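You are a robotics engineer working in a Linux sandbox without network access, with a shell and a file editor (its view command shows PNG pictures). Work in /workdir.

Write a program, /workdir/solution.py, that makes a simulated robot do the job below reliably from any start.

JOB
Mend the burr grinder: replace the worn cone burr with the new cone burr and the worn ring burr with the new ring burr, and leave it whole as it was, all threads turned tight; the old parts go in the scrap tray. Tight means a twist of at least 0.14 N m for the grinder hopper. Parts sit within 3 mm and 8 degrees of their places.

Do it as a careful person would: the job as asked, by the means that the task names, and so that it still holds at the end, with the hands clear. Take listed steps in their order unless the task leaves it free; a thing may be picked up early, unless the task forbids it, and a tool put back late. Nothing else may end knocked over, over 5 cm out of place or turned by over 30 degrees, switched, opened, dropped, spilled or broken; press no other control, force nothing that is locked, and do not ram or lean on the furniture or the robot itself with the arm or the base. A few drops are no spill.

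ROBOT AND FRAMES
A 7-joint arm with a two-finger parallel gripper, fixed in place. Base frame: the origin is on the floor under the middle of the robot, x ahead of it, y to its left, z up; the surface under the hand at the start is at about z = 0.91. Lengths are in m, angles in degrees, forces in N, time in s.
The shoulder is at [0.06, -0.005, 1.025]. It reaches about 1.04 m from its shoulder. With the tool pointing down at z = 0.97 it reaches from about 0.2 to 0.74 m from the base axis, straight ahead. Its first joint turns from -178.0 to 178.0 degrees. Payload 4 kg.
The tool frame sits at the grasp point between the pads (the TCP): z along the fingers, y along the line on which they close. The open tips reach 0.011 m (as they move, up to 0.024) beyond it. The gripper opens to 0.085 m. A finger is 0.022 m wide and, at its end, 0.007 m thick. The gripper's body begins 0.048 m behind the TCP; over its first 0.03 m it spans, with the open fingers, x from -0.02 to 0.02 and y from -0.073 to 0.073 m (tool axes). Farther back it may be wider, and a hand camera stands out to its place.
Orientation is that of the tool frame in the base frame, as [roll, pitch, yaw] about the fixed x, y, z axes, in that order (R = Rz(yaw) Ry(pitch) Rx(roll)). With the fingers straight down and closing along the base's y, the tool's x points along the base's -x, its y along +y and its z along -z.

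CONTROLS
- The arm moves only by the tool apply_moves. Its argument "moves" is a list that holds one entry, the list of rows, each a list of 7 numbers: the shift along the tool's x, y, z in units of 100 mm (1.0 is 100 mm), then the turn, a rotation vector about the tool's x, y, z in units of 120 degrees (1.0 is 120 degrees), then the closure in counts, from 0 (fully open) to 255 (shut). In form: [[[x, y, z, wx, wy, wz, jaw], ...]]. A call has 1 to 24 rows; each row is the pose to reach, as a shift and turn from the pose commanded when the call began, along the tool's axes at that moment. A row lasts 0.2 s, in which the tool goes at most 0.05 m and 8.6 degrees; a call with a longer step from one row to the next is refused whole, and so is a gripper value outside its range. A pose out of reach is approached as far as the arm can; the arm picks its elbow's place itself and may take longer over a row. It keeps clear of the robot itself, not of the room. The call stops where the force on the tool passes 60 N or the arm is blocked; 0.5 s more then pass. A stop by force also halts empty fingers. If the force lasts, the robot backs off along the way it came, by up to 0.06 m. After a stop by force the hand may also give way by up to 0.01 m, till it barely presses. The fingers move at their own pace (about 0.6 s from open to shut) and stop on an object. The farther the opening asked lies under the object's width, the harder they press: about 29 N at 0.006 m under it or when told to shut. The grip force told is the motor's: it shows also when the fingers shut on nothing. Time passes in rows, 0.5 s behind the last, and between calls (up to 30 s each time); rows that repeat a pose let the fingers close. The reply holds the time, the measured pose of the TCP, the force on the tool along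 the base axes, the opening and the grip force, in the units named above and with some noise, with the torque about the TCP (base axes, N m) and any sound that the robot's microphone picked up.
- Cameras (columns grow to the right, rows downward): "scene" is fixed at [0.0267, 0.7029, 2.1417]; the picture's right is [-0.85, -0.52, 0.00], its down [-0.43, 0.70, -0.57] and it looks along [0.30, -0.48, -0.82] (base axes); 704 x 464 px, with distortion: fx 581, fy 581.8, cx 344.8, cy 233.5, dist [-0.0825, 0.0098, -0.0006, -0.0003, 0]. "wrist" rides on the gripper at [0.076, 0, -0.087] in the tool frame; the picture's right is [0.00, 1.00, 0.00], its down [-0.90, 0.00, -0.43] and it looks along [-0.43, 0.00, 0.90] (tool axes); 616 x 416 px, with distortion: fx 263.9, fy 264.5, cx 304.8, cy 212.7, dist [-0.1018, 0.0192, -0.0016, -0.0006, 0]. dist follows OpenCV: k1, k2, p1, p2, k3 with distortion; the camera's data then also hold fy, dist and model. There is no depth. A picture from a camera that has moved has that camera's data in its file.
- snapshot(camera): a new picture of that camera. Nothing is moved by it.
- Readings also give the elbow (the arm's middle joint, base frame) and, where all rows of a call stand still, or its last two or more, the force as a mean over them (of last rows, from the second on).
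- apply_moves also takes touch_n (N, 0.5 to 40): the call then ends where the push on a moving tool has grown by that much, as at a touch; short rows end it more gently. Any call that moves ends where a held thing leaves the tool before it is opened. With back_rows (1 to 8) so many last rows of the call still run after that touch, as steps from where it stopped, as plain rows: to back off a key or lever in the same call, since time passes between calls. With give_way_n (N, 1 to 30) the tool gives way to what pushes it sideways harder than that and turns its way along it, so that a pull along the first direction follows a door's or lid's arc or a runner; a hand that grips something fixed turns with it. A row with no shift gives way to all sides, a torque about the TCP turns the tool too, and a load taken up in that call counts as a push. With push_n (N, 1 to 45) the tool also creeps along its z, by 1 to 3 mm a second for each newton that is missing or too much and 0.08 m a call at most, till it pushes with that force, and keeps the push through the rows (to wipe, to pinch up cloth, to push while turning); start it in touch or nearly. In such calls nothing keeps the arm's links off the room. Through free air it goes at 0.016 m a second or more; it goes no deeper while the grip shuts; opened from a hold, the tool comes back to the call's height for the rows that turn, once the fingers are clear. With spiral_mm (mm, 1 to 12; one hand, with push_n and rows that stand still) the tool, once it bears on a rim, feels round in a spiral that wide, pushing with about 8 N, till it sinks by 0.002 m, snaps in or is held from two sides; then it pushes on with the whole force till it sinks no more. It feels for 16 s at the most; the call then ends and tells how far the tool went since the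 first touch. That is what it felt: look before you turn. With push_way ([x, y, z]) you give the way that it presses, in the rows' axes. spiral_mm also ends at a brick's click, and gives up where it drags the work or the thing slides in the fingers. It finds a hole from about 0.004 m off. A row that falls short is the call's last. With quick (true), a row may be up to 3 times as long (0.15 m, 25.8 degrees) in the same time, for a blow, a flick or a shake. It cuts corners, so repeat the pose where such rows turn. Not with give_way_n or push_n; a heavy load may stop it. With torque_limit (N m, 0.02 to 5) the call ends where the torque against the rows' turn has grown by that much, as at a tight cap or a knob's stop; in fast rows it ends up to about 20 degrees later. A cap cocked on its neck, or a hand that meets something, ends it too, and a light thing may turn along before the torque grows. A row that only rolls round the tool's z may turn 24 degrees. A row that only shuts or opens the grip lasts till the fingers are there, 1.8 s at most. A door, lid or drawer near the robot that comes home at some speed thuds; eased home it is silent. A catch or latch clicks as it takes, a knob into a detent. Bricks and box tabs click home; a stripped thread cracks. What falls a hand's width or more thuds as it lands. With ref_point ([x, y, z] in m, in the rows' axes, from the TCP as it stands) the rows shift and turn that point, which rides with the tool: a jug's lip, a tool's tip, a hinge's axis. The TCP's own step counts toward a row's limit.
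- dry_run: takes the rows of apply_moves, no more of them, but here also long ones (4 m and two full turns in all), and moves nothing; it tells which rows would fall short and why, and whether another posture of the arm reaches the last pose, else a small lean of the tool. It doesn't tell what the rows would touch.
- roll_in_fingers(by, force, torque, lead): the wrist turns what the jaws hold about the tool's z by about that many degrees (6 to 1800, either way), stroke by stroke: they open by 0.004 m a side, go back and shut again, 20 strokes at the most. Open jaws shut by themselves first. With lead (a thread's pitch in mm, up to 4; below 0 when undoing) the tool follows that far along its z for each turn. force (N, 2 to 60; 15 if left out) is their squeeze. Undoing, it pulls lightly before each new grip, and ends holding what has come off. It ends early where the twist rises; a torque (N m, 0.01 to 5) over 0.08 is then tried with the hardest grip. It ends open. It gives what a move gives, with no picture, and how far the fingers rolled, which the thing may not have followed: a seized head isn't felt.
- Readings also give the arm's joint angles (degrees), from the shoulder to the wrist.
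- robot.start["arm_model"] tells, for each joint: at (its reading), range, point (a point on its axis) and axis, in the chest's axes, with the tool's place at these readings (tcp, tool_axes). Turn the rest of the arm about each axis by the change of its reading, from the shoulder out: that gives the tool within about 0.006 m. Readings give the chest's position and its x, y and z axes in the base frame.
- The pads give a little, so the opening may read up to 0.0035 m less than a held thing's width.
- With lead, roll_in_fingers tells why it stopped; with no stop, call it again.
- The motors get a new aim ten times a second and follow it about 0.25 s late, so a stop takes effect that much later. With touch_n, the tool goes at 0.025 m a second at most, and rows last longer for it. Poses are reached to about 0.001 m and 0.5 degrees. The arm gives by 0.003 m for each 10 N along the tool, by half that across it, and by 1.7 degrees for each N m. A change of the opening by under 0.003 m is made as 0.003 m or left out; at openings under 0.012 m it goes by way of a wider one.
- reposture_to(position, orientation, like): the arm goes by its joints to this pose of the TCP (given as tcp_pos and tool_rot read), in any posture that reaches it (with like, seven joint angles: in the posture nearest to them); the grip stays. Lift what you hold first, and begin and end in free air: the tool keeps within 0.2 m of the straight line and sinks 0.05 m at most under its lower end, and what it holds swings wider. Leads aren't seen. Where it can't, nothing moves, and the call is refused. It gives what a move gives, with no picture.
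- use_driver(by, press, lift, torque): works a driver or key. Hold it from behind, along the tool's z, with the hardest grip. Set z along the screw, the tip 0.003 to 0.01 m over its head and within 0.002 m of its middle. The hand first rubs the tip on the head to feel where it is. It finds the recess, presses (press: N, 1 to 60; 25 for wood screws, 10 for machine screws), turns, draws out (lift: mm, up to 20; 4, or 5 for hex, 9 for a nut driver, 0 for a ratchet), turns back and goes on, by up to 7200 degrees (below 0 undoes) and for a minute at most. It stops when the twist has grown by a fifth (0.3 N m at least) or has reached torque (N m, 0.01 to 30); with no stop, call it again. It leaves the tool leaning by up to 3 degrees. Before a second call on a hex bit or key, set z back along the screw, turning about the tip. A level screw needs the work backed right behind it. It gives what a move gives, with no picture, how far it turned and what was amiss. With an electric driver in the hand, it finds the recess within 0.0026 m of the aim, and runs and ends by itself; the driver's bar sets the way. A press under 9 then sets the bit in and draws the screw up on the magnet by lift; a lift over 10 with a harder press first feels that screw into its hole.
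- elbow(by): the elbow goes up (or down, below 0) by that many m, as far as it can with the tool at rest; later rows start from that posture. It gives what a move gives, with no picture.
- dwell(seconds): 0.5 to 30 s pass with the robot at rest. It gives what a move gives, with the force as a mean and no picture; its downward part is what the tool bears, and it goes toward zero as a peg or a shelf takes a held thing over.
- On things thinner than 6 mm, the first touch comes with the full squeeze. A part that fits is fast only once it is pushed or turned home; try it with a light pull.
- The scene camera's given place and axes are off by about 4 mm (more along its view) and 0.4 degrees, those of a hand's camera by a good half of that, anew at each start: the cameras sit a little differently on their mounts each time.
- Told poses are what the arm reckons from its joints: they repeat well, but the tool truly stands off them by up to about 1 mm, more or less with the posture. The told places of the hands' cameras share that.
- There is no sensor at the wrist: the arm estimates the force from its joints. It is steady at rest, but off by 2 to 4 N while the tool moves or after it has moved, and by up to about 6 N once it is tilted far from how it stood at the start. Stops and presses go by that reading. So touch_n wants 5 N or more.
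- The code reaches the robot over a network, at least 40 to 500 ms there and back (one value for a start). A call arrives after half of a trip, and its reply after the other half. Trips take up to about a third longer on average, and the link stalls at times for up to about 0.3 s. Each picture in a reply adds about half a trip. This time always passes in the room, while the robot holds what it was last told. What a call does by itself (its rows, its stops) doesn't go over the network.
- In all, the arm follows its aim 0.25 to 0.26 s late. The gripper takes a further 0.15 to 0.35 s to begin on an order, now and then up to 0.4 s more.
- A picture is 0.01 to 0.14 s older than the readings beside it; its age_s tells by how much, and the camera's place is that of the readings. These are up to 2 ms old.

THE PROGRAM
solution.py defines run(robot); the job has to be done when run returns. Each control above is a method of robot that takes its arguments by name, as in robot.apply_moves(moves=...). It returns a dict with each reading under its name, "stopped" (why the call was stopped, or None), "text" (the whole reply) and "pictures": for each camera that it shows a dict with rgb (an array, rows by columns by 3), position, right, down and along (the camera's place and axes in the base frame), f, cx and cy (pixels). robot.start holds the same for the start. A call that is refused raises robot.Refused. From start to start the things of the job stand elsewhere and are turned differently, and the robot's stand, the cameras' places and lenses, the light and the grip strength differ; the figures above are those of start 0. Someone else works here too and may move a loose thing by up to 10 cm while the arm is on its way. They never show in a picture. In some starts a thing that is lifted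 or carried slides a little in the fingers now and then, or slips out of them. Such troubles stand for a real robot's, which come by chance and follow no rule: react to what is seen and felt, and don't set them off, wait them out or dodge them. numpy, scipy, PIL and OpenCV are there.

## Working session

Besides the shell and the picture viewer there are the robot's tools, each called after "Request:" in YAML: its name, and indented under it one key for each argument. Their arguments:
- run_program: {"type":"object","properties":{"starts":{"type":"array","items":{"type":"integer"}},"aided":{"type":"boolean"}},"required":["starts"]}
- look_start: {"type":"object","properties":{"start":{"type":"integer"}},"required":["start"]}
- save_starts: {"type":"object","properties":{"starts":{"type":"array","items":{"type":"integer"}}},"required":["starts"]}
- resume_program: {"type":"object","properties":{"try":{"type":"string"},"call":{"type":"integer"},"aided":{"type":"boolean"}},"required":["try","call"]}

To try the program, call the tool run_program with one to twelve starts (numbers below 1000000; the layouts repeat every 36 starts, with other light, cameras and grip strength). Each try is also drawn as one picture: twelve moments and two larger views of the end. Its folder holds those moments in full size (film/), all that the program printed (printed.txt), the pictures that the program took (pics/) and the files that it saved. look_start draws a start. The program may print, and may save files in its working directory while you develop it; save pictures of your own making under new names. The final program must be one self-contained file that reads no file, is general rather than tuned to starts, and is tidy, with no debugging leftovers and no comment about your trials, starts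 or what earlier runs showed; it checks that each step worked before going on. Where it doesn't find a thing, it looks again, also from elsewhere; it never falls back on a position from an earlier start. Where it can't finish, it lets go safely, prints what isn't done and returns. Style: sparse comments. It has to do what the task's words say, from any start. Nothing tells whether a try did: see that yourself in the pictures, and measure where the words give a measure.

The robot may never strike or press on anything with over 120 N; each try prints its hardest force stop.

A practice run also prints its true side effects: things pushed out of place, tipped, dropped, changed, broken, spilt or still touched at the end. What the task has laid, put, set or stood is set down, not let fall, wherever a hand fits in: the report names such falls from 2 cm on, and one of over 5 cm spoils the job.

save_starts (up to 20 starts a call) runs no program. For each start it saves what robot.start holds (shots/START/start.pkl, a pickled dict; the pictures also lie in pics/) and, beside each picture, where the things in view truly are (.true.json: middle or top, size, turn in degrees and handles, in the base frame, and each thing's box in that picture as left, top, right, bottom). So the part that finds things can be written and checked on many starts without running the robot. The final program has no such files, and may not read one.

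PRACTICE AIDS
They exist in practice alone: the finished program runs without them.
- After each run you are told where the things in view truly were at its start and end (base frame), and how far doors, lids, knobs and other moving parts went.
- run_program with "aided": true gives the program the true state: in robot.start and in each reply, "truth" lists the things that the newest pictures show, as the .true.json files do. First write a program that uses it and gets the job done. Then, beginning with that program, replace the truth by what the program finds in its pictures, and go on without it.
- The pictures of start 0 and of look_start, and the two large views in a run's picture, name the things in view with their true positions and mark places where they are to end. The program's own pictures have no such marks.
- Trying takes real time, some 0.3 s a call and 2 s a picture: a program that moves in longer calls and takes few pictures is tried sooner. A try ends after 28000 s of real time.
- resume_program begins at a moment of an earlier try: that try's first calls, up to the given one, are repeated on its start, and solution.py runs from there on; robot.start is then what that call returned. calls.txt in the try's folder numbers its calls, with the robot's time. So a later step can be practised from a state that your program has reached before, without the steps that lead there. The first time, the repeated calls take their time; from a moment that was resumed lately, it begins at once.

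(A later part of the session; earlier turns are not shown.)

```bash
cd /workdir && wc -l dev/p*.py && cat dev/p0_head.py dev/p1*.py
```

```text
   67 dev/p0_head.py
  224 dev/p1_hand.py
  139 dev/p2_view.py
  133 dev/p3_outline.py
  275 dev/p4_scan.py
  216 dev/p5_room.py
  483 dev/p6_job.py
 1537 total
"""Replaces both burrs of the grinder, guided by the hand camera and by touch."""
from dataclasses import dataclass, replace
from functools import cached_property
from itertools import combinations, product

import cv2
import numpy as np
from scipy.optimize import least_squares, minimize
from scipy.spatial import ConvexHull
from scipy.spatial.transform import Rotation

UP = np.array([0.0, 0.0, 1.0])
COUNTER = 0.910
DECK = COUNTER + 0.150
TRAVEL = DECK + 0.110

SHOULDER = np.array([0.06, 0.0, 1.025])
UPPER_ARM, FOREARM, WRIST = 0.4208, 0.3143, 0.3095
FULL_OPENING = 0.0851
PAD = 0.012


class Mishap(Exception):
    """A step went wrong; it may be tried again."""


class Lost(Mishap):
    """A whole search has not found a thing."""


def unit(degrees):
    a = np.radians(degrees)
    return np.array([np.cos(a), np.sin(a)])


def heading(v):
    return float(np.degrees(np.arctan2(v[1], v[0])))


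def wrap(angle, period=360.0):
    return (angle + period / 2) % period - period / 2


def at(xy, z):
    return np.array([xy[0], xy[1], z])


def apart(a, b):
    """Distance on the level."""
    return float(np.hypot(a[0] - b[0], a[1] - b[1]))


def spin(vector):
    return Rotation.from_rotvec(vector, degrees=True).as_matrix()


def rotvec(matrix):
    return Rotation.from_matrix(matrix).as_rotvec(degrees=True)


def turned(yaw):
    return spin(UP * yaw)


def axes(yaw):
    """Columns: the direction yaw and the direction to its left."""
    return np.column_stack([unit(yaw), unit(yaw + 90)])


# ---------------------------------------------------------------- the arm

FLIP = np.diag([-1.0, 1.0, -1.0])


def bearing(p):
    return heading(p[:2] - SHOULDER[:2])


def needed_lean(p, fingers):
    """The least outward swing of the fingers with which the arm reaches p."""
    swings = Rotation.from_rotvec(np.outer(np.arange(0, 60, 0.25), at(unit(bearing(p) - 90), 0)), degrees=True)
    fingers = swings.apply(fingers)
    wrist = p - WRIST * fingers - SHOULDER
    span = np.linalg.norm(wrist, axis=1)
    corner = np.arccos(np.clip((FOREARM**2 + span**2 - UPPER_ARM**2) / (2 * FOREARM * span), -1, 1))
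    slope = np.arcsin(wrist[:, 2] / span) - corner
    outward = (wrist * fingers)[:, :2].sum(1) / np.hypot(wrist[:, 0], wrist[:, 1])
    bend = np.degrees(np.arccos(np.clip(outward * np.cos(slope) + fingers[:, 2] * np.sin(slope), -1, 1)))
    return swings[int(np.argmax((span < UPPER_ARM + FOREARM - 0.008) & (bend < 115)))].as_matrix()


@dataclass(frozen=True)
class Stance:
    """A tool pose. The camera looks toward yaw; tilt turns about that direction and about its left."""
    pos: np.ndarray
    yaw: float
    tilt: tuple = (0.0, 0.0)

    @classmethod
    def facing(cls, pos, yaw, tilt=(0.0, 0.0)):
        return cls(pos, bearing(pos) + (yaw - bearing(pos)) % 360, tilt)

    @property
    def twist(self):
        """The last joint's turn: its range is about 5 to 355."""
        return self.yaw - bearing(self.pos)

    @cached_property
    def rot(self):
        rot = turned(self.yaw) @ spin(at(self.tilt, 0)) @ FLIP
        return needed_lean(self.pos, rot[:, 2]) @ rot

    def at_height(self, z):
        return replace(self, pos=at(self.pos, z))

    def raised(self, by):
        return replace(self, pos=self.pos + UP * by)

    def path_to(self, goal, count):
        """Even steps along an arc round the shoulder."""
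        ends = [[bearing(s.pos), apart(s.pos, SHOULDER), s.pos[2], s.twist, *s.tilt] for s in (self, goal)]
        return [Stance(at(SHOULDER[:2] + unit(angle) * reach, z), angle + twist, tuple(tilt))
                for angle, reach, z, twist, *tilt in np.linspace(*ends, count + 1)[1:]]


def finger_length(width):
    """How far the fingertips reach beyond the TCP."""
    return float(np.interp(width, [0.014, 0.044, 0.060, 0.072, 0.085], [0.024, 0.0225, 0.020, 0.0165, 0.011]))


def hand_spheres(width):
    """Rows of x, y, z in the tool frame and radius: the fingertips first, the wrist last."""
    half, tip = width / 2, finger_length(width)
    tips = [(x, side * (half + 0.004), z, 0.0045)
            for x, side, z in product((-0.007, 0, 0.007), (-1, 1), (tip - 0.0045, tip - 0.016))]
    links = [(0, side * y, z, radius) for side in (-1, 1) for y, z, radius in
             ((half + 0.006, tip - 0.032, 0.012), (half / 2 + 0.027, tip - 0.052, 0.017), (0.053, -0.064, 0.020),
              (0.018, -0.068, 0.020), (0.048, -0.092, 0.022))]
    camera = [(0.076, y, -0.090, 0.023) for y in (-0.026, 0, 0.026)] + [(0.050, 0, -0.125, 0.025)]
    wrist = [(0, 0, -0.105, 0.040), (0, 0, -0.145, 0.042)] + [(0, 0, z, 0.050) for z in (-0.19, -0.25, -WRIST)]
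    return np.array(tips + links + camera + wrist)


class Hand:
    """Moves the tool. It keeps track of the commanded pose that rows start from, and of what it holds."""

    def __init__(self, robot):
        self.robot, self.now = robot, robot.start
        self.jaw, self.load, self.load_width = 0, None, 0.0
        self.mount = np.zeros(6)
        self.resync()
        self.goal = self.stance

    @property
    def pos(self):
        return np.array(self.now["tcp_pos"], float)

    @property
    def rot(self):
        return Rotation.from_euler("xyz", self.now["tool_rot"], degrees=True).as_matrix()

    @property
    def width(self):
        return self.now["grip_width"]

    @property
    def stance(self):
        m = self.aim_rot @ FLIP
        yaw = heading([m[0, 0] + m[1, 1], m[1, 0] - m[0, 1]])
        by_joint = self.now["joint angles"][6] + 180 + bearing(self.pos)
        return Stance(self.aim_pos, by_joint + wrap(yaw - by_joint), tuple(rotvec(turned(-yaw) @ m)[:2]))

    def resync(self):
        self.aim_pos, self.aim_rot, self.trust = self.pos, self.rot, 0

    def send(self, poses, **options):
        rows = [[*map(float, self.aim_rot.T @ (p - self.aim_pos) * 10), *map(float, rotvec(self.aim_rot.T @ r) / 120),
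                 self.jaw] for p, r in poses]
        self.now = self.robot.apply_moves(moves=[rows], **options)
        stopped = self.now["stopped"] or ""
        self.aim_pos, self.aim_rot = poses[-1]
        if stopped or "push_n" in options:
            self.aim_pos = at(self.aim_pos, self.pos[2])
        shift, turn = self.pos - self.aim_pos, rotvec(self.rot @ self.aim_rot.T)
        if "measured one" in stopped or np.linalg.norm(shift) > 0.002 or np.linalg.norm(turn) > (0.6 if stopped else 1.2):
            self.resync()
        elif not options:
            # The tool lands round about the commanded pose, so a running mean recovers that.
            self.trust = min(self.trust + 1, 6)
            self.aim_pos = self.aim_pos + shift / (self.trust + 1)
            self.aim_rot = spin(turn / (self.trust + 1)) @ self.aim_rot
        if self.load and ("left the tool" in stopped or self.width < self.load_width - 0.006):
            self.load = None
            raise Mishap("a part slipped out of the fingers")
        return stopped

    @staticmethod
    def leg(start, goal, step, first=None):
        """Poses from one stance to the next, close enough together for rows."""
        count = int(max(np.linalg.norm(goal.pos - start.pos) / step, abs(goal.yaw - start.yaw) / 8)) + 1
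        for _ in range(25):
            poses = [(s.pos, s.rot) for s in start.path_to(goal, count)]
            steps = zip([first or (start.pos, start.rot)] + poses, poses)
            if all(np.linalg.norm(q - p) < 0.045 and np.linalg.norm(rotvec(a.T @ b)) < 8.2 for (p, a), (q, b) in steps):
                return poses
            count += 1 + count // 6
        raise Mishap("the arm has no smooth way there")

    def move(self, goal, step=0.035, via=(), **options):
        """Goes to the stance; tells why it stopped early, if it did."""
        self.goal, ahead = goal, [*via, goal]
        for _ in range(12):
            legs = [self.leg(self.stance, ahead[0], step, (self.aim_pos, self.aim_rot))]
            legs += [self.leg(a, b, step) for a, b in zip(ahead, ahead[1:])]
            stopped = self.send(sum(legs, [])[:21], **options)
            ahead = ahead[np.sum(np.cumsum([len(leg) for leg in legs]) <= 21):]
            if stopped or not ahead:
                return stopped
        return "the arm does not get there"

    def go(self, goal, step=0.035, via=()):
        stopped = self.move(goal, step, via)
        if stopped or np.linalg.norm(self.pos - goal.pos) > 0.006:
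            raise Mishap(stopped or "the arm fell short")

    def rise(self, z):
        self.go(self.goal.at_height(z), 0.025)

    def settle(self, goal):
        """Goes to the stance and trims away what is left of the sideways error."""
        self.go(goal)
        for _ in range(3):
            if apart(self.pos, goal.pos) < 0.00025:
                break
            self.aim_pos = at(self.pos, self.aim_pos[2])
            self.move(goal)

    def feel(self, goal, force=7, via=()):
        """Creeps to the stance; tells whether something was met on the way."""
        return bool(self.move(goal, 0.005, via, touch_n=force))

    def open(self, width=FULL_OPENING):
        self.load = None
        jaw = int(round(255 * (1 - min(width, FULL_OPENING) / FULL_OPENING)))
        if jaw != self.jaw:
            self.jaw = jaw
            self.send([(self.aim_pos, self.aim_rot)])

    def shut(self):
        self.open(0.0)
        return self.width

    def hold(self, pose):
        """Notes where the gripped part is in the tool frame; the fingers have centred it between them."""
        self.load = pose.moved(self.rot.T, -self.rot.T @ self.pos)
        self.load.middle[1] = 0
        self.load_width = self.width

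    def press(self, force, rows, turn=0.0, wiggle=0.0, **options):
        """Pushes down, turning about the goal's place and circling round it."""
        poses = [(at(self.goal.pos[:2] + wiggle * unit(90 * k) * (k < rows), self.aim_pos[2]),
                  turned(turn * k / rows) @ self.aim_rot) for k in range(1, rows + 1)]
        stopped = self.send(poses, push_n=force, **options)
        self.goal = replace(self.goal, yaw=self.stance.yaw).at_height(self.pos[2])
        return stopped

    def roll(self, **arguments):
        self.load = None
        self.now = self.robot.roll_in_fingers(**arguments)
        self.resync()
        self.goal = replace(self.goal, pos=self.pos, yaw=self.stance.yaw)
        self.jaw = 255 if self.now["finger_force"] > 5 else int(255 * (1 - min(self.width / FULL_OPENING, 1)))
        return self.now["stopped"] or ""

    def untwist(self):
        """Near the base the first and third joints creep against each other; this sets them back."""
        self.rise(1.23)
        self.go(Stance(at(SHOULDER[:2] + 0.29 * unit(bearing(self.pos)), 1.23), self.goal.yaw))
        self.now = self.robot.elbow(by=0.2)
        for _ in range(3):
            first, _, third, *others = self.now["joint angles"]
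            by = float(np.clip(third, -75, 75))
            if abs(by) > 30:
                self.now = self.robot.reposture_to(position=self.now["tcp_pos"], orientation=self.now["tool_rot"],
                                                   like=[first - by, 0, third - by, *others])
        self.resync()

    def look(self):
        view = View(self.robot.snapshot(camera="wrist")["pictures"]["wrist"], self.mount)
        view.hide_gripper(self.pos, self.rot, self.width / 2)
        return view
```

```bash
cd /workdir && cat dev/p2*.py dev/p3*.py
```

```text
# ---------------------------------------------------------------- pictures

def blur(image, sigma):
    return cv2.GaussianBlur(image, (0, 0), sigma)


def sample(image, pixels):
    """Values of the image at any array of pixel positions; zero outside."""
    flat = np.clip(pixels, -100, 1e4).astype(np.float32).reshape(-1, 2)
    padded = np.resize(flat, (len(flat) // 1000 + 1, 1000, 2))
    values = cv2.remap(image, padded, None, cv2.INTER_LINEAR).reshape(-1, *image.shape[2:])
    return values[:len(flat)].reshape(pixels.shape[:-1] + image.shape[2:])


class View:
    """A picture, its camera, and which of its pixels the gripper leaves clear."""

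    def __init__(self, picture, mount=np.zeros(6)):
        self.rgb = np.asarray(picture["rgb"], np.float32)
        self.log = np.log(self.rgb + 12)
        self.soft = blur(self.log, 0.7)
        self.told_rot = np.array([picture["right"], picture["down"], picture["along"]], float)
        self.told_pos = np.array(picture["position"], float)
        self.focal = np.array([picture["f"], picture.get("fy", picture["f"])])
        self.middle = np.array([picture["cx"], picture["cy"]])
        self.dist = np.array(picture.get("dist", [0] * 5), float)
        self.correct(mount)
        self.clear = np.zeros(self.rgb.shape[:2], np.float32)
        self.clear[2:-2, 2:-2] = 1

    def hide(self, points):
        cv2.fillConvexPoly(self.clear, cv2.convexHull(np.int32(self.pixels(points)).reshape(-1, 2)), 0)

    def hide_gripper(self, pos, rot, half):
        outline = np.array([[-.012, half - .012, -.045], [-.012, half - .002, -.015], [-.012, half - .002, .024],
                            [.012, half - .001, .024], [.012, half + .010, .024], [.013, half + .014, -.012],
                            [.020, half + .040, -.030], [.020, .090, -.060], [-.030, .090, -.070]])
        for side in (1, -1):
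            cv2.fillPoly(self.clear, [np.int32(self.pixels(pos + outline * [1, side, 1] @ rot.T))], 0)
        self.clear[int(self.pixels(pos + rot @ [0.02, 0, -0.048])[1]):] = 0

    def correct(self, mount, shift=(0, 0)):
        """Applies the camera's error on its mount (shift and turn, in its own axes) and the arm's."""
        self.pos = self.told_pos + self.told_rot.T @ mount[:3] + at(shift, 0)
        self.rot = spin(mount[3:]) @ self.told_rot

    def pixels(self, points):
        c = (np.asarray(points) - self.pos) @ self.rot.T
        depth = np.maximum(c[..., 2], 1e-3)
        x, y = np.clip(c[..., 0] / depth, -3, 3), np.clip(c[..., 1] / depth, -3, 3)
        r2 = x * x + y * y
        k1, k2, p1, p2, k3 = self.dist
        near = np.minimum(r2, 3)
        gain = 1 + near * (k1 + near * (k2 + near * k3))
        u = x * gain + 2 * p1 * x * y + p2 * (r2 + 2 * x * x)
        v = y * gain + 2 * p2 * x * y + p1 * (r2 + 2 * y * y)
        return np.stack([u, v], -1) * self.focal + self.middle

    def onto(self, points, z):
        """Where the rays through these points meet the level z."""
        rays = points - self.pos
        return self.pos + rays * ((z - self.pos[2]) / np.minimum(rays[..., 2:], -1e-3))

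    def sees(self, points):
        return sample(self.clear, self.pixels(points)) > 0.99

    def colours(self, points):
        return sample(self.rgb, self.pixels(points))


class Grid:
    """A square raster on a level plane."""

    def __init__(self, middle, half, step, z=COUNTER):
        self.step, self.z = step, z
        self.origin = np.asarray(middle)[:2] - half
        ticks = np.arange(int(2 * half / step) + 1) * step
        x, y = np.meshgrid(self.origin[0] + ticks, self.origin[1] + ticks)
        self.points = np.dstack([x, y, np.full_like(x, z)])
        self.xy = self.points[..., :2]

    def cells(self, points):
        return (np.asarray(points)[..., :2] - self.origin) / self.step

    def texture(self, view):
        """The view laid on the plane: its fine detail, its colours and where it is usable."""
        pixels = view.pixels(self.points)
        log = sample(view.log, pixels)
        usable = (sample(view.clear, pixels) > 0.99) & (log.min(2) < np.log(250))
        weight = usable.astype(np.float32)
        grey = log.mean(2)
        detail = (blur(grey, 0.6) - blur(grey * weight, 2.5) / (blur(weight, 2.5) + 1e-6)) * weight
        return detail, log, usable


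def calibrate(views):
    """The hand camera's mount error, from patches of the counter that several views share."""
    grid = Grid(np.mean([v.pos for v in views], 0), 0.35, 0.0015)
    flats = [grid.texture(v) for v in views]
    size, reach, pairs = 10, 7, []
    for (i, (a, _, ok_a)), (j, (b, _, ok_b)) in combinations(enumerate(flats), 2):
        both = cv2.erode(np.uint8(ok_a & ok_b), np.ones((2 * size + 5,) * 2), borderValue=0)
        here, there = [], []
        for r, c in product(range(size + reach, len(a) - size - reach, 16), repeat=2):
            if not both[r, c]:
                continue
            wide = size + reach
            score = cv2.matchTemplate(b[r - wide:r + wide + 1, c - wide:c + wide + 1],
                                      a[r - size:r + size + 1, c - size:c + size + 1], cv2.TM_CCOEFF_NORMED)
            _, best, _, (x, y) = cv2.minMaxLoc(score)
            if best < 0.7 or min(x, y) == 0 or max(x, y) == 2 * reach:
                continue
            lines = np.array([score[y, x - 1:x + 2], score[y - 1:y + 2, x]])
            bend = 2 * best - lines[:, 0] - lines[:, 2]
            if bend.min() > 0.04:
                shift = np.array([x, y]) - reach + (lines[:, 2] - lines[:, 0]) / (2 * bend)
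                here.append(grid.points[r, c])
                there.append(grid.points[r, c] + at(shift * grid.step, 0))
        if here:
            pairs.append([(views[k], (np.array(p) - views[k].pos) @ views[k].rot.T) for k, p in ((i, here), (j, there))])

    def misfit(x):
        for view, shift in zip(views, x[6:].reshape(-1, 2)):
            view.correct(x[:6], shift)
        gaps = []
        for (a, p), (b, q) in pairs:
            seen = (a.onto(a.pos + p @ a.rot, COUNTER) - b.pos) @ b.rot.T
            gaps.append((seen[:, :2] / seen[:, 2:] - q[:, :2] / q[:, 2:]).ravel() / 0.0007)
        return np.concatenate(gaps)

    spread = np.r_[[0.001] * 3, [0.115] * 3, [0.0002] * 2 * len(views)]
    x = np.zeros(len(spread))
    for limit in (20, 3, 1.5):
        weight = 1 / np.hypot(1, misfit(x) / limit) ** 2
        x = least_squares(lambda x: np.r_[misfit(x) * weight, x / spread], x, x_scale=spread, max_nfev=6).x
    misfit(x)
    return x[:6]


# ---------------------------------------------------------------- outlines

def circle(radius, z, arcs=24):
    """An outline: points and their outward normals, in short runs."""
    normals = np.array([at(unit(a), 0) for a in np.arange(arcs * 4) * 90 / arcs]).reshape(arcs, 4, 3)
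    return np.stack([normals * radius + UP * z, normals])


def line(start, end, z, runs=1):
    points = np.linspace(at(start, z), at(end, z), runs * 4).reshape(runs, 4, 3)
    normal = at(unit(heading(np.subtract(end, start)) - 90), 0)
    return np.stack([points, np.broadcast_to(normal, points.shape)])


def join(*outlines):
    return np.concatenate(outlines, 1)


def box(back, front, half, z, corner=0.008):
    a, b, c = back + corner, front - corner, half - corner
    return join(line((a, -half), (b, -half), z, 5), line((front, -c), (front, c), z, 5),
                line((b, half), (a, half), z, 5), line((back, c), (back, -c), z, 5))


def sharpness(views, outline, places, rot=np.eye(3), half=0.15):
    """How well the pictures' edges follow the outline at each place, from 0 to 1."""
    places = np.asarray(places, float)
    points, normals = places[..., None, None, :] + outline[0] @ rot.T, outline[1] @ rot.T
    total, count = 0.0, 0.0
    for view in views:
        step = normals * np.linalg.norm(places.reshape(-1, 3).mean(0) + outline[0, 0, 0] * UP - view.pos) / view.focal[0]
        outer, inner = view.pixels(points + step), view.pixels(points - step)
        jump = np.linalg.norm((sample(view.soft, outer) - sample(view.soft, inner)).mean(-2), axis=-1)
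        seen = np.minimum(sample(view.clear, outer), sample(view.clear, inner)).min(-1)
        total = total + (seen * jump / (jump + half)).sum(-1)
        count = count + seen.sum(-1)
    return total / np.maximum(count, 0.4 * outline.shape[1] * len(views))


def climb(score, start, steps):
    """The arguments of score's nearest maximum, and its value."""
    start = np.asarray(start, float)
    best = minimize(lambda x: -score(start + x * steps), np.zeros(len(start)), method="Nelder-Mead",
                    options={"initial_simplex": np.vstack([np.zeros(len(start)), np.eye(len(start))]),
                             "xatol": 0.03, "fatol": 1e-3})
    return start + best.x * steps, -best.fun


def fit_level(views, outline, guess, reach, rot=np.eye(3), step=0.001):
    """The best place for an upright outline within reach of the guess, and its sharpness."""
    places = Grid(guess, reach, step, guess[2]).points.reshape(-1, 3)
    scores = np.concatenate([sharpness(views, outline, part, rot)
                             for part in np.array_split(places, len(places) // 500 + 1)])
    xy, score = climb(lambda xy: sharpness(views, outline, at(xy, guess[2]), rot), places[scores.argmax(), :2], step / 2)
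    return at(xy, guess[2]), score


def fit_free(views, outline, guess, reach, heights=(-0.004, 0, 0.004)):
    """As fit_level, with the height left free as well."""
    place, _ = max((fit_level(views, outline, guess + UP * dz, reach, step=0.0015) for dz in heights),
                   key=lambda fit: fit[1])
    return climb(lambda p: sharpness(views, outline, p), place, np.array([0.0006, 0.0006, 0.0015]))


def peaks(values, radius, count):
    """Row and column of the highest local maxima."""
    values = values.astype(np.float32)
    rows, columns = np.nonzero(values >= cv2.dilate(values, np.ones((2 * radius + 1,) * 2)))
    order = np.argsort(-values[rows, columns])[:count]
    return list(zip(rows[order], columns[order]))


HOPPER_RIM = join(circle(0.0294, 0.078), circle(0.0263, 0.078))
RING_RIM = join(circle(0.0219, 0.026), circle(0.0191, 0.026))
CONE_TOP = circle(0.0071, 0.044, 12)
CONE_OUTLINE = join(CONE_TOP, circle(0.012, 0.008, 12))
COLLAR = join(circle(0.0255, 0.010), circle(0.0226, 0.010))
BODY = join(box(-0.0625, 0.0625, 0.058, -0.006, 0.012), box(-0.090, 0.065, 0.0615, -0.142))


# ---------------------------------------------------------------- the grinder

def hopper_contrast(view, places):
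    """For a distant view: high where a dark hopper stands in the middle of a plain, pale deck."""
    toward = view.pos[:2] - places[..., :2]
    toward = toward / np.linalg.norm(toward, axis=-1, keepdims=True)

    def grey(spots):
        values = []
        for angle, radius, z in spots:
            xy = places[..., :2] + toward @ axes(angle).T * radius
            pixels = view.pixels(np.concatenate([xy, np.full_like(xy[..., :1], DECK + z)], -1))
            values.append(np.where(sample(view.clear, pixels) > 0.99, sample(view.soft, pixels).mean(-1), np.nan))
        return np.sort(values, 0)

    deck = grey(product(range(-75, 76, 25), (0.039, 0.048), [0]))
    wall = grey(product(range(-60, 61, 20), [0.022], (0.012, 0.019)))
    contrast = deck[1] - wall[-2] - 0.5 * (deck[-2] - deck[1]) - 0.5 * (wall[-2] - wall[1])
    return np.nan_to_num(contrast, nan=-1)


def body_yaw(views, xy):
    """The direction from the grinder's front to its back."""
    def score(yaw):
        return sharpness(views, BODY, at(xy, DECK), turned(np.ravel(yaw)[0]))
    return climb(score, [max(range(0, 360, 3), key=score)], 1.0)[0][0]


def guess_grinder(view):
    """From a distant view: pairs of merit and rough place of the hopper's axis."""
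    grid = Grid(SHOULDER + [0.3, 0, 0], 0.66, 0.004, DECK)
    near = (np.linalg.norm(grid.xy - SHOULDER[:2], axis=-1) < 0.64) & view.sees(grid.points)
    scores = np.full(near.shape, -1.0)
    scores[near] = hopper_contrast(view, grid.points[near])
    outline, guesses = join(BODY, circle(0.0294, 0.078, 12), circle(0.0294, 0, 8)), []
    for cell in peaks(scores, 6, 4):
        best, sharp = climb(lambda p: sharpness([view], outline, at(p, DECK), turned(p[2])),
                            [*grid.xy[cell], body_yaw([view], grid.xy[cell])], np.array([0.002, 0.002, 3]))
        guesses.append((sharp + 0.25 * scores[cell], best[:2]))
    return guesses


def spot_hopper(views):
    """From a round of close views: the foot of the hopper on the grinder, and the sharpness of its rim."""
    grid = Grid(np.mean([v.pos for v in views], 0), 0.25, 0.002, DECK + 0.078)
    seen = np.array([v.sees(grid.points) for v in views])
    grey = np.array([sample(v.soft, v.pixels(grid.points)).mean(-1) for v in views])
    palest = np.float32(np.where(seen.any(0), (grey * seen).max(0), np.median(grey[seen])))
    darkness = blur(palest, 0.035 / grid.step) - blur(palest, 0.012 / grid.step)
    return max((fit_free(views, HOPPER_RIM, at(grid.xy[cell], DECK), 0.018) for cell in peaks(darkness, 15, 3)),
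               key=lambda fit: fit[1])
```

```bash
cd /workdir && cat dev/p4*.py dev/p5*.py
```

```text
# ---------------------------------------------------------------- finding loose parts

@dataclass(eq=False)
class Shape:
    """A solid of revolution. Upright, the TCP takes it at grip_height; lying, at its waist."""
    profile: tuple
    top: np.ndarray
    grip_height: float
    waist: float
    lying_tilt: float = 90.0

    @property
    def height(self):
        return self.profile[-1][0]

    @property
    def radius(self):
        return self.profile[0][1]

    @property
    def width(self):
        return 2 * self.profile[-1][1]

    def resting(self, xy, axis, level):
        """The pose in which the part's middle is over xy and it just touches the level."""
        side = np.hypot(axis[0], axis[1])
        lowest = min((z - self.height / 2) * axis[2] - r * side for z, r in self.profile)
        return Pose(self, at(xy, level - lowest), axis)

    def standing(self, foot, score=0.0):
        return Pose(self, foot + UP * self.height / 2, UP, score)


CONE = Shape(((0, 0.012), (0.008, 0.012), (0.024, 0.0073), (0.044, 0.007)), CONE_TOP, 0.050, 0.034, 97.0)
RING = Shape(((0, 0.022), (0.026, 0.022)), RING_RIM, 0.034, 0.013)
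HOPPER = Shape(((0, 0.0295), (0.078, 0.0295)), HOPPER_RIM, 0.052, 0.045)
AROUND = np.array([at(unit(a), 0) for a in range(0, 360, 20)])


def tipped(tilt, toward):
    return at(unit(toward) * np.sin(np.radians(tilt)), np.cos(np.radians(tilt)))


@dataclass
class Pose:
    shape: Shape
    middle: np.ndarray
    axis: np.ndarray
    score: float = 0.0

    @property
    def tilt(self):
        return float(np.degrees(np.arccos(np.clip(self.axis[2], -1, 1))))

    @property
    def foot(self):
        return self.middle - self.axis * self.shape.height / 2

    @property
    def rot(self):
        return spin(at(unit(heading(self.axis) + 90), 0) * self.tilt)

    @property
    def bottom(self):
        return self.hoops()[..., 2].min()

    def hoops(self, scale=1.0):
        return self.foot + np.array([AROUND * r * scale + UP * z for z, r in self.shape.profile]) @ self.rot.T

    def moved(self, rot, shift):
        return replace(self, middle=rot @ self.middle + shift, axis=rot @ self.axis)

    def plumb(self, level):
        """Upright on that level, under the same top."""
        return self.shape.standing(at(self.foot + self.axis * self.shape.height, level), self.score)

    def reversed(self):
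        return replace(self, axis=-self.axis)


def grown(mask, radius):
    return cv2.distanceTransform(np.uint8(~mask), cv2.DIST_L2, 5) <= radius


def opened(mask, radius):
    return grown(~grown(~mask, radius), radius)


def is_blue(tint):
    return tint[..., 2] - tint[..., 0] > 0.55


def is_red(tint):
    return (tint[..., 0] - tint[..., 1] > 0.33) & (tint[..., 1] - tint[..., 2] < 0.12)


class Evidence:
    """For each view, laid on one level: +1 where a part may be in the way, -1 where none is."""

    def __init__(self, views, grid, maps, shape, level, uneven=False):
        self.views, self.grid, self.maps, self.shape = views, grid, maps, shape
        self.level, self.uneven = level, uneven

    def match(self, pose, reach=0.0):
        """The shift of the pose, within reach, at which its silhouettes fit best, and how well."""
        grid, hoops = self.grid, pose.hoops()
        slack, rim = int(reach / grid.step), 0.009 / grid.step
        total, count = 0.0, 0.0
        for view, evidence in zip(self.views, self.maps):
            cells = grid.cells(view.onto(hoops, grid.z))
            corner = np.floor(cells.min((0, 1)) - rim)
            size = np.minimum(np.ceil(cells.max((0, 1)) + rim - corner), 300).astype(int)
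            cells = np.int32((cells - corner) * 16)
            inside = np.zeros(size[::-1], np.uint8)
            for pair in zip(cells, cells[1:]):
                cv2.fillConvexPoly(inside, cv2.convexHull(np.vstack(pair)), 255, cv2.LINE_AA, 4)
            away = cv2.distanceTransform(np.uint8(inside < 128), cv2.DIST_L2, 3)
            shell = (away > rim * 0.35) & (away <= rim)
            if pose.shape is RING and abs(pose.axis[2]) > 0.8:
                bore = np.int32(0.7 * cells.mean(0) + 0.3 * cells.mean((0, 1)))
                cv2.fillConvexPoly(inside, bore, 0, cv2.LINE_AA, 4)
            template = np.float32(inside / max(inside.sum(), 1) - shell / max(shell.sum(), 1)) / 2
            window = cv2.warpAffine(evidence, np.c_[np.eye(2), slack - corner], tuple(size + 2 * slack))
            total = total + cv2.matchTemplate(window, template, cv2.TM_CCORR)
            count += view.sees(pose.middle)
        _, best, _, cell = cv2.minMaxLoc(total / max(count, 2.0))
        return (np.array(cell) - slack) * grid.step * 0.9, best

    def slide(self, xy, axis):
        lift = 0.004 * self.uneven
        xy = xy + self.match(self.shape.resting(xy, axis, self.level(xy) + lift), 0.016)[0]
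        pose = self.shape.resting(xy, axis, self.level(xy) + lift)
        return replace(pose, score=self.match(pose)[1])

    def refine(self, pose):
        """Adjusts place and tilt (and on an uneven top the height) by silhouettes and the top's outline."""
        level = self.level(pose.middle)

        def moved(x):
            lift = abs(x[4]) if self.uneven else 0
            return self.shape.resting(x[:2], spin(pose.rot @ at(x[2:4], 0)) @ pose.axis, level + lift)

        def score(x):
            p = moved(x)
            edges = sharpness(self.views, self.shape.top, p.foot, p.rot)
            return self.match(p)[1] + 0.5 * (edges - 0.4) * max(p.axis[2], 0.3)

        free = 4 + self.uneven
        x, best = climb(score, [*pose.middle[:2], 0, 0, 0.004][:free], np.array([0.0015, 0.0015, 5, 5, 0.003])[:free])
        return replace(moved(x), score=best)

    def fit(self, xy):
        """The pose near xy that explains the views best."""
        shape, standing = self.shape, self.slide(xy, UP)
        if shape is not CONE and standing.score > 0.1:
            foot, sharp = fit_free(self.views, shape.top, standing.foot, 0.0075)
            if sharp > 0.56 and abs(foot[2] - standing.foot[2]) < 0.010:
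                return shape.standing(foot, 1 + sharp)
        tilts = (25, 55, shape.lying_tilt, 115) if self.uneven else (shape.lying_tilt,)
        options = [max((self.slide(xy, tipped(tilt, a)) for a in range(0, 360, 20)), key=lambda p: p.score)
                   for tilt in tilts] + [standing] * (shape is CONE)
        options = sorted(options, key=lambda p: -p.score)[:2]
        return max((self.refine(p) if p.score > 0.33 else p for p in options), key=lambda p: p.score)

    def poses(self, count=5):
        """A pose for each of the blobs that could be this part."""
        grid, radius = self.grid, self.shape.radius / self.grid.step
        level = grid.points + UP * 0.012
        mean = np.mean([sample(m, grid.cells(v.onto(level, grid.z))) for v, m in zip(self.views, self.maps)], 0)
        blobs = blur(np.maximum(blur(mean, 0.002 / grid.step), 0), 0.8 * radius)
        return [self.fit(grid.xy[cell]) for cell in peaks(blobs, int(radius), count) if blobs[cell] > 0.05]


def poses_on_plain(views, top, part):
    """Poses of the part on a top of one colour. Rust is warmer than any shadow; steel and the hopper are not."""
    grid = Grid(top.middle, 0.11, 0.001, top.middle[2] + top.half[2])
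    maps = []
    for view in views:
        seen = top.covers(grid.xy, -0.006) & view.sees(grid.points)
        if seen.sum() < 1000:
            return []
        log = np.log(blur(view.colours(grid.points), 0.8) + 3)
        grey = log.mean(2)
        tint = log - np.median(log[seen & (grey >= np.median(grey[seen]))], 0)
        dark, warm = -tint.mean(2), tint[..., 1] - tint[..., 2]
        odd = warm + 0.1 * dark if part.worn else dark - 2 * np.maximum(warm, 0)
        maps.append(np.float32(np.clip((odd - 0.33) / 0.08, -1, 1) * seen))
    return Evidence(views, grid, maps, part.shape, lambda xy: grid.z, uneven=True).poses(3)


class CounterScan:
    """The views of a round agree where they see the speckled counter itself."""

    def __init__(self, views):
        self.views = views
        self.grid = grid = Grid(np.mean([v.pos for v in views], 0), 0.28, 0.00125)
        mm = 0.001 / grid.step
        details, logs, usable = zip(*(grid.texture(v) for v in views))
        unlike = np.full((len(views),) + grid.xy.shape[:2], np.nan, np.float32)
        for i, j in combinations(range(len(views)), 2):
            a, b, both = details[i], details[j], usable[i] & usable[j]
            gap, grain = blur((a - b) ** 2, 1.6), blur(a * a + b * b, 1.6)
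            matching = both & (gap < 0.3 * grain)
            if matching.any():
                gap = (gap + 1e-4) / (np.minimum(grain, 2 * np.median(grain[matching])) + 1e-4)
                gap[~both] = np.nan
                unlike[i], unlike[j] = np.fmin(unlike[i], gap), np.fmin(unlike[j], gap)
        self.maps, pads, stones, colours = [], [], [], []
        for gap, log in zip(unlike, logs):
            stone = opened(blur(np.minimum(np.nan_to_num(gap, nan=1), 1), 2) < 0.45, 6 * mm)
            colours.append(np.median(log[stone] if stone.any() else log.reshape(-1, 3), 0))
            tint = blur(log, 0.8) - colours[-1]
            pad, tray = is_blue(tint), is_red(tint)
            pad &= grown(opened(pad, 8 * mm), 25 * mm)
            tray &= grown(opened(tray, 8 * mm), 12 * mm)
            glare = opened((tint.mean(2) > 0.45) | (log.min(2) > np.log(245)), 12 * mm)
            evidence = np.nan_to_num(np.clip((gap - 0.45) / 0.2, -1, 1))
            evidence[(evidence > 0) & grown(glare, 10 * mm)] = 0
            evidence[grown(pad, 1.3 * mm) | tray] = -1
            self.maps.append(evidence)
            pads.append(pad)
            stones.append(stone & ~grown(pad | tray, 3 * mm))
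        self.pad = opened(np.any(pads, 0), 5 * mm)
        self.bare = np.any(stones, 0)
        self.covered = (np.mean(self.maps, 0) > 0.4) & ~self.bare
        self.stone_colour = np.median(colours, 0)

    def pad_share(self, xy, radius):
        return sample(np.uint8(self.pad), self.grid.cells(xy[:2] + AROUND[:, :2] * radius)).mean()

    def level(self, xy):
        return COUNTER + 0.004 * (self.pad_share(xy, 0.016) > 0.5)

    def poses(self, shape):
        step, maps = self.grid.step, []
        widest, longest = 1.3 * shape.radius + 0.008, 1.9 * (shape.height + shape.radius) + 0.024
        for evidence in self.maps:
            solid = blur(np.where(evidence == 0, 1, evidence), 0.0025 / step) > 0
            bulky = grown(opened(solid, widest / step), 0.45 * widest / step)
            _, labels, boxes, _ = cv2.connectedComponentsWithStats(np.uint8(solid & ~bulky))
            bulky |= solid & (np.hypot(boxes[:, 2], boxes[:, 3]) > longest / step)[labels]
            maps.append(np.where(bulky & (evidence > 0), 0, evidence))
        found = Evidence(self.views, self.grid, maps, shape, self.level).poses()
        return found + self.ring_on_pad() if shape is RING else found

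    def ring_on_pad(self):
        """A bright ring mirrors the pad that it stands on, so only its rim shows."""
        places = self.grid.points[::2, ::2][grown(self.pad, 0.012 / self.grid.step)[::2, ::2]] + UP * 0.003
        if not len(places):
            return []
        scores = np.concatenate([sharpness(self.views, circle(0.022, 0.026, 8), part)
                                 for part in np.array_split(places, len(places) // 1000 + 1)])
        foot, sharp = fit_free(self.views, RING_RIM, places[scores.argmax()], 0.003)
        return [RING.standing(foot, 1 + sharp)] if sharp > 0.56 else []

    def tint(self, points):
        """The points' typical colour against the counter's."""
        seen = np.vstack([sample(v.soft, v.pixels(points))[v.sees(points)] for v in self.views])
        return np.median(seen, 0) - self.stone_colour if len(seen) else np.zeros(3)

    def is_rusty(self, pose):
        hoops = pose.hoops(0.93)
        tint = self.tint(np.concatenate([hoops[-1], 0.7 * hoops[-1] + 0.3 * hoops[0]]))
        return tint[0] - tint[2] > 0.15 and tint.mean() < -0.3

    def dark_end_down(self, pose):
        """The hopper's foot is black, its tube is smoky."""
        ends = [0.0, 0.0]
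        for view, (k, z) in product(self.views, enumerate((0.012, 0.064))):
            wall = pose.foot + (AROUND * HOPPER.radius + UP * z) @ pose.rot.T
            facing = np.argsort(AROUND @ pose.rot.T @ (view.pos - pose.middle))[-4:]
            ends[k] += sample(view.soft, view.pixels(wall[facing])).mean() * view.sees(pose.middle)
        return pose if ends[0] <= ends[1] else pose.reversed()


# ---------------------------------------------------------------- the room

@dataclass(eq=False)
class Part:
    name: str
    shape: Shape
    worn: bool = False
    fitted: bool = False
    pose: Pose = None
    steady: bool = False
    missed: Pose = None


@dataclass
class Block:
    """A box, or a cylinder about its z."""
    middle: np.ndarray
    half: tuple
    rot: np.ndarray
    round: bool = False

    def gap(self, points):
        local = np.abs((points - self.middle) @ self.rot)
        if self.round:
            local[..., 0], local[..., 1] = np.hypot(local[..., 0], local[..., 1]), 0
        return np.linalg.norm(np.maximum(local - self.half, 0), axis=-1)

    def covers(self, xy, margin=0.0):
        local = np.abs((xy[..., :2] - self.middle[:2]) @ self.rot[:2, :2])
        return (local < np.add(self.half[:2], margin)).all(-1)


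def fit_rectangle(grid, evidence, half, margin, yaws):
    """Score, middle and yaw of the rectangle that has the most evidence inside and the least round it."""
    count = int((np.hypot(*half) + 1.5 * margin) / grid.step)
    offsets = np.dstack(np.meshgrid(*[np.arange(-count, count + 1) * grid.step] * 2))
    fits = []
    for yaw in yaws:
        beyond = (np.abs(offsets @ axes(yaw)) - half).max(-1)
        inside, rim = beyond < 0, (beyond >= 0) & (beyond < margin)
        weights = np.float32(inside / inside.sum() - rim / rim.sum()) / 2
        scores = cv2.filter2D(np.float32(evidence), -1, weights, borderType=cv2.BORDER_CONSTANT)
        _, best, _, (column, row) = cv2.minMaxLoc(scores)
        fits.append((best, grid.xy[row, column], yaw))
    return max(fits, key=lambda fit: fit[0])


def occupied(stances, width, load=None):
    """The middles, at each stance, and the radii of spheres that fill the hand and its load."""
    spheres = hand_spheres(width)
    if load:
        hoops = load.hoops().reshape(-1, 3)
        spheres = np.vstack([np.c_[hoops, np.full(len(hoops), 0.001)], spheres])
    return np.array([s.pos + spheres[:, :3] @ s.rot.T for s in stances]), spheres[:, 3]


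class Room:
    """What is known of the counter and the things on it."""

    def __init__(self, parts):
        self.parts = parts
        self.grid = Grid(SHOULDER + [0.3, 0, 0], 0.75, 0.004)
        self.bare = np.zeros(self.grid.xy.shape[:2], bool)
        self.covered = self.bare.copy()
        self.axis = self.yaw = self.leaflet = self.tray = self.walls = self.stone_colour = None

    def beside(self, back, left):
        return self.axis + axes(self.yaw) @ [back, left]

    def place_grinder(self, axis, yaw):
        self.axis, self.yaw = axis[:2], yaw
        for part in self.parts:
            if part.fitted:
                part.pose = part.shape.standing(at(axis, DECK))

    @property
    def deck(self):
        return Block(at(self.axis, DECK - 0.075), (0.0625, 0.058, 0.075), turned(self.yaw))

    def note(self, scan):
        cells = scan.grid.cells(self.grid.points)
        self.bare |= opened(sample(np.uint8(scan.bare), cells) > 0, 2)
        self.bare &= sample(np.uint8(scan.pad), cells) == 0
        self.covered |= sample(np.uint8(scan.covered), cells) > 0
        self.stone_colour = scan.stone_colour
        # No wall runs through the counter that was seen, just in front of it, behind the grinder or by the robot.
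        counter = self.grid.xy[opened(self.bare, 2)]
        self.walls = ConvexHull(np.vstack([counter, counter - 0.12 * unit(self.yaw), self.beside(0.18, 0),
                                           SHOULDER[:2] + 0.22 * AROUND[:, :2]])).equations

    def indoors(self, points):
        """The distance to the nearest place where a wall could be."""
        return -(points[..., :2] @ self.walls[:, :2].T + self.walls[:, 2]).max(-1)

    def inward(self, xy):
        """The nearest place at which the hand can turn right round."""
        xy = xy[:2]
        for _ in range(12):
            excess = self.walls[:, :2] @ xy + self.walls[:, 2] + 0.118
            xy = xy - self.walls[excess.argmax(), :2] * max(excess.max(), 0)
        return xy

    def find_leaflet(self):
        """The leaflet stands behind the grinder and leans back from its lower edge."""
        back = (self.grid.xy - self.axis) @ unit(self.yaw)
        evidence = np.where(self.bare, -1.0, self.covered * (back > 0.06) * (back < 0.32))
        evidence[self.deck.covers(self.grid.xy, 0.03)] = 0
        _, middle, yaw = fit_rectangle(self.grid, evidence, (0.07, 0.21), 0.03, self.yaw + np.arange(-24, 25, 2))
        rot = turned(yaw) @ spin([0, 26, 0])
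        edge = at(middle - 0.075 * unit(yaw), COUNTER)
        sideways = np.arange(0.13, 0.31, 0.004)
        ends = []
        for side in (-1, 1):
            behind = middle - 0.04 * unit(yaw) + np.outer(side * sideways, unit(yaw + 90))
            bare = sample(np.uint8(self.bare), self.grid.cells(behind)) > 0
            ends.append(side * (sideways[~bare].max(initial=0.13) + 0.008))
        self.leaflet = Block(edge + rot @ [0.08, np.mean(ends), 0.15], (0.08, np.ptp(ends) / 2, 0.15), rot)

    def find_tray(self, views):
        """Updates the tray if these views show it, and tells whether they do."""
        grid = Grid(np.mean([v.pos for v in views], 0), 0.26, 0.002, COUNTER + 0.026)
        seen = np.array([v.sees(grid.points) for v in views])
        red = np.array([is_red(sample(v.soft, v.pixels(grid.points)) - self.stone_colour) for v in views])
        evidence = ((2 * red - 1) * seen).sum(0) / np.maximum(seen.sum(0), 1)
        score, middle, yaw = fit_rectangle(grid, evidence, (0.070, 0.060), 0.015, np.arange(0, 180, 3))
        if score < 0.77:
            return False
        self.tray = Block(at(middle, COUNTER + 0.002), (0.067, 0.057, 0.002), turned(yaw))
        return True

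    def tray_under(self, view, xy):
        floor = at(xy, COUNTER + 0.004) + np.vstack([AROUND * radius for radius in (0.008, 0.016, 0.022)])
        floor = floor[view.sees(floor)]
        return len(floor) < 5 or is_red(sample(view.soft, view.pixels(floor)) - self.stone_colour).mean() > 0.35

    def blocks(self, ignore):
        found = [self.deck, Block(at(self.axis, DECK), (0.0255, 0, 0.010), np.eye(3), True),
                 Block(at(self.axis, DECK), (0.004, 0, 0.018), np.eye(3), True),
                 Block(at(self.beside(-0.0125, 0), COUNTER), (0.078, 0.062, 0.012), turned(self.yaw))]
        if self.leaflet:
            found.append(self.leaflet)
        if self.tray:
            tray = self.tray
            found += [Block(tray.middle + tray.rot @ place * side, half, tray.rot) for side in (-1, 1) for place, half in
                      (((0.0685, 0, 0), (0.002, 0.060, 0.026)), ((0, 0.0585, 0), (0.070, 0.002, 0.026)))]
        return found + [Block(p.pose.middle, (p.shape.radius, 0, p.shape.height / 2), p.pose.rot, True)
                        for p in self.parts if p.pose and p is not ignore]

    def gaps(self, stances, width, load=None, ignore=None):
        """For each stance, how clear of all things each sphere of the hand and each point of its load is."""
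        points, radii = occupied(stances, width, load)
        gaps = np.min([block.gap(points) for block in self.blocks(ignore)], 0)
        return np.where(radii > 0.01, np.minimum(gaps, points[..., 2] - COUNTER), gaps) - radii

    def wall_gaps(self, stances, width):
        points, radii = occupied(stances, width)
        return (self.indoors(points) - radii).min(1)

    def cramp(self, stances, width, load=None, ignore=None):
        """A cost for each stance: zero with room to spare, 100 or more where the hand would touch."""
        gaps = self.gaps(stances, width, load, ignore)
        return ((np.maximum(0, 1 - gaps / 0.025) ** 2).sum(1) + 100 * (gaps.min(1) < -0.0005)
                + 1000 * np.maximum(0, 0.015 - self.wall_gaps(stances, width)))

    def roomy_spots(self, near, ignore):
        """Bare places well away from other things, with a cost for each, the best first."""
        step = self.grid.step
        edge = cv2.distanceTransform(np.uint8(~opened(~self.bare, 0.008 / step)), cv2.DIST_L2, 5)[::3, ::3] * step
        points = self.grid.points[::3, ::3]
        space = np.min([b.gap(points + UP * z) for b in self.blocks(ignore) for z in (0.02, 0.14)], 0)
        reach = np.linalg.norm(points[..., :2] - SHOULDER[:2], axis=-1)
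        merit = (2 * np.minimum(edge, 0.06) + np.minimum(space, 0.11) - np.abs(reach - np.clip(reach, 0.30, 0.56))
                 - 0.25 * np.linalg.norm(points[..., :2] - near[:2], axis=-1))
        merit[(edge < 0.035) | (space < 0.045) | (self.indoors(points) < 0.11) | (reach < 0.24) | (reach > 0.64)] = -1
        return [(points[cell][:2], -60 * merit[cell]) for cell in peaks(merit, 2, 10) if merit[cell] > -1]


# ---------------------------------------------------------------- choosing grips

def righting_tilt(axis_in_tool):
    """The tool's tilt at which a held part stands upright."""
    axis = FLIP @ axis_in_tool
    return unit(heading(axis) - 90) * np.degrees(np.arccos(np.clip(axis[2], -1, 1)))


def can_right(tilt):
    return abs(tilt[0]) < 35 and -38 < tilt[1] < 72


def grips(part):
    """Ways to take a part: the tool's stance, the width between the pads, and a cost."""
    pose, shape = part.pose, part.shape
    if pose.tilt < 40 or pose.tilt > 140:
        up = pose if pose.tilt < 90 else pose.reversed()
        point = up.foot + up.axis * (shape.grip_height - PAD)
        pitches = (-30,) if pose.tilt > 90 and not part.worn else (0, -15, -30)
        options = [(point, yaw, pitch, shape.width, abs(pitch) / 8 + 10 * abs(unit(yaw + 90) @ pose.axis[:2]))
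                   for yaw, pitch in product(range(0, 360, 10), pitches)]
    else:
        point, back = pose.foot + pose.axis * shape.waist, heading(pose.axis)
        options = [(point, back + side, pitch, shape.width, abs(pitch) / 30)
                   for side, pitch in product((0, 180), (-32, -22, 0, 20, 56))]
        if shape is not HOPPER:
            options += [(pose.middle, back + side, pitch, shape.height, 12)
                        for side, pitch in product((90, 270), (-25, 0))]
    for point, yaw, pitch, width, cost in options:
        stance = Stance.facing(point, yaw, (0, pitch))
        stance = replace(stance, pos=point - PAD * stance.rot[:, 2])
        tips = stance.pos + np.array([(x, 0, finger_length(width)) for x in (-0.011, 0.011)]) @ stance.rot.T
        stance = stance.raised(max(0, pose.bottom + 0.0015 - tips[:, 2].min()))
        if not part.worn and pose.tilt < 140 and not can_right(righting_tilt(stance.rot.T @ pose.axis)):
            cost += 8
        if 12 < stance.twist < 348:
            yield stance, width, cost + abs(stance.twist - 180) * (0.002 + abs(pitch) / 4000)
```

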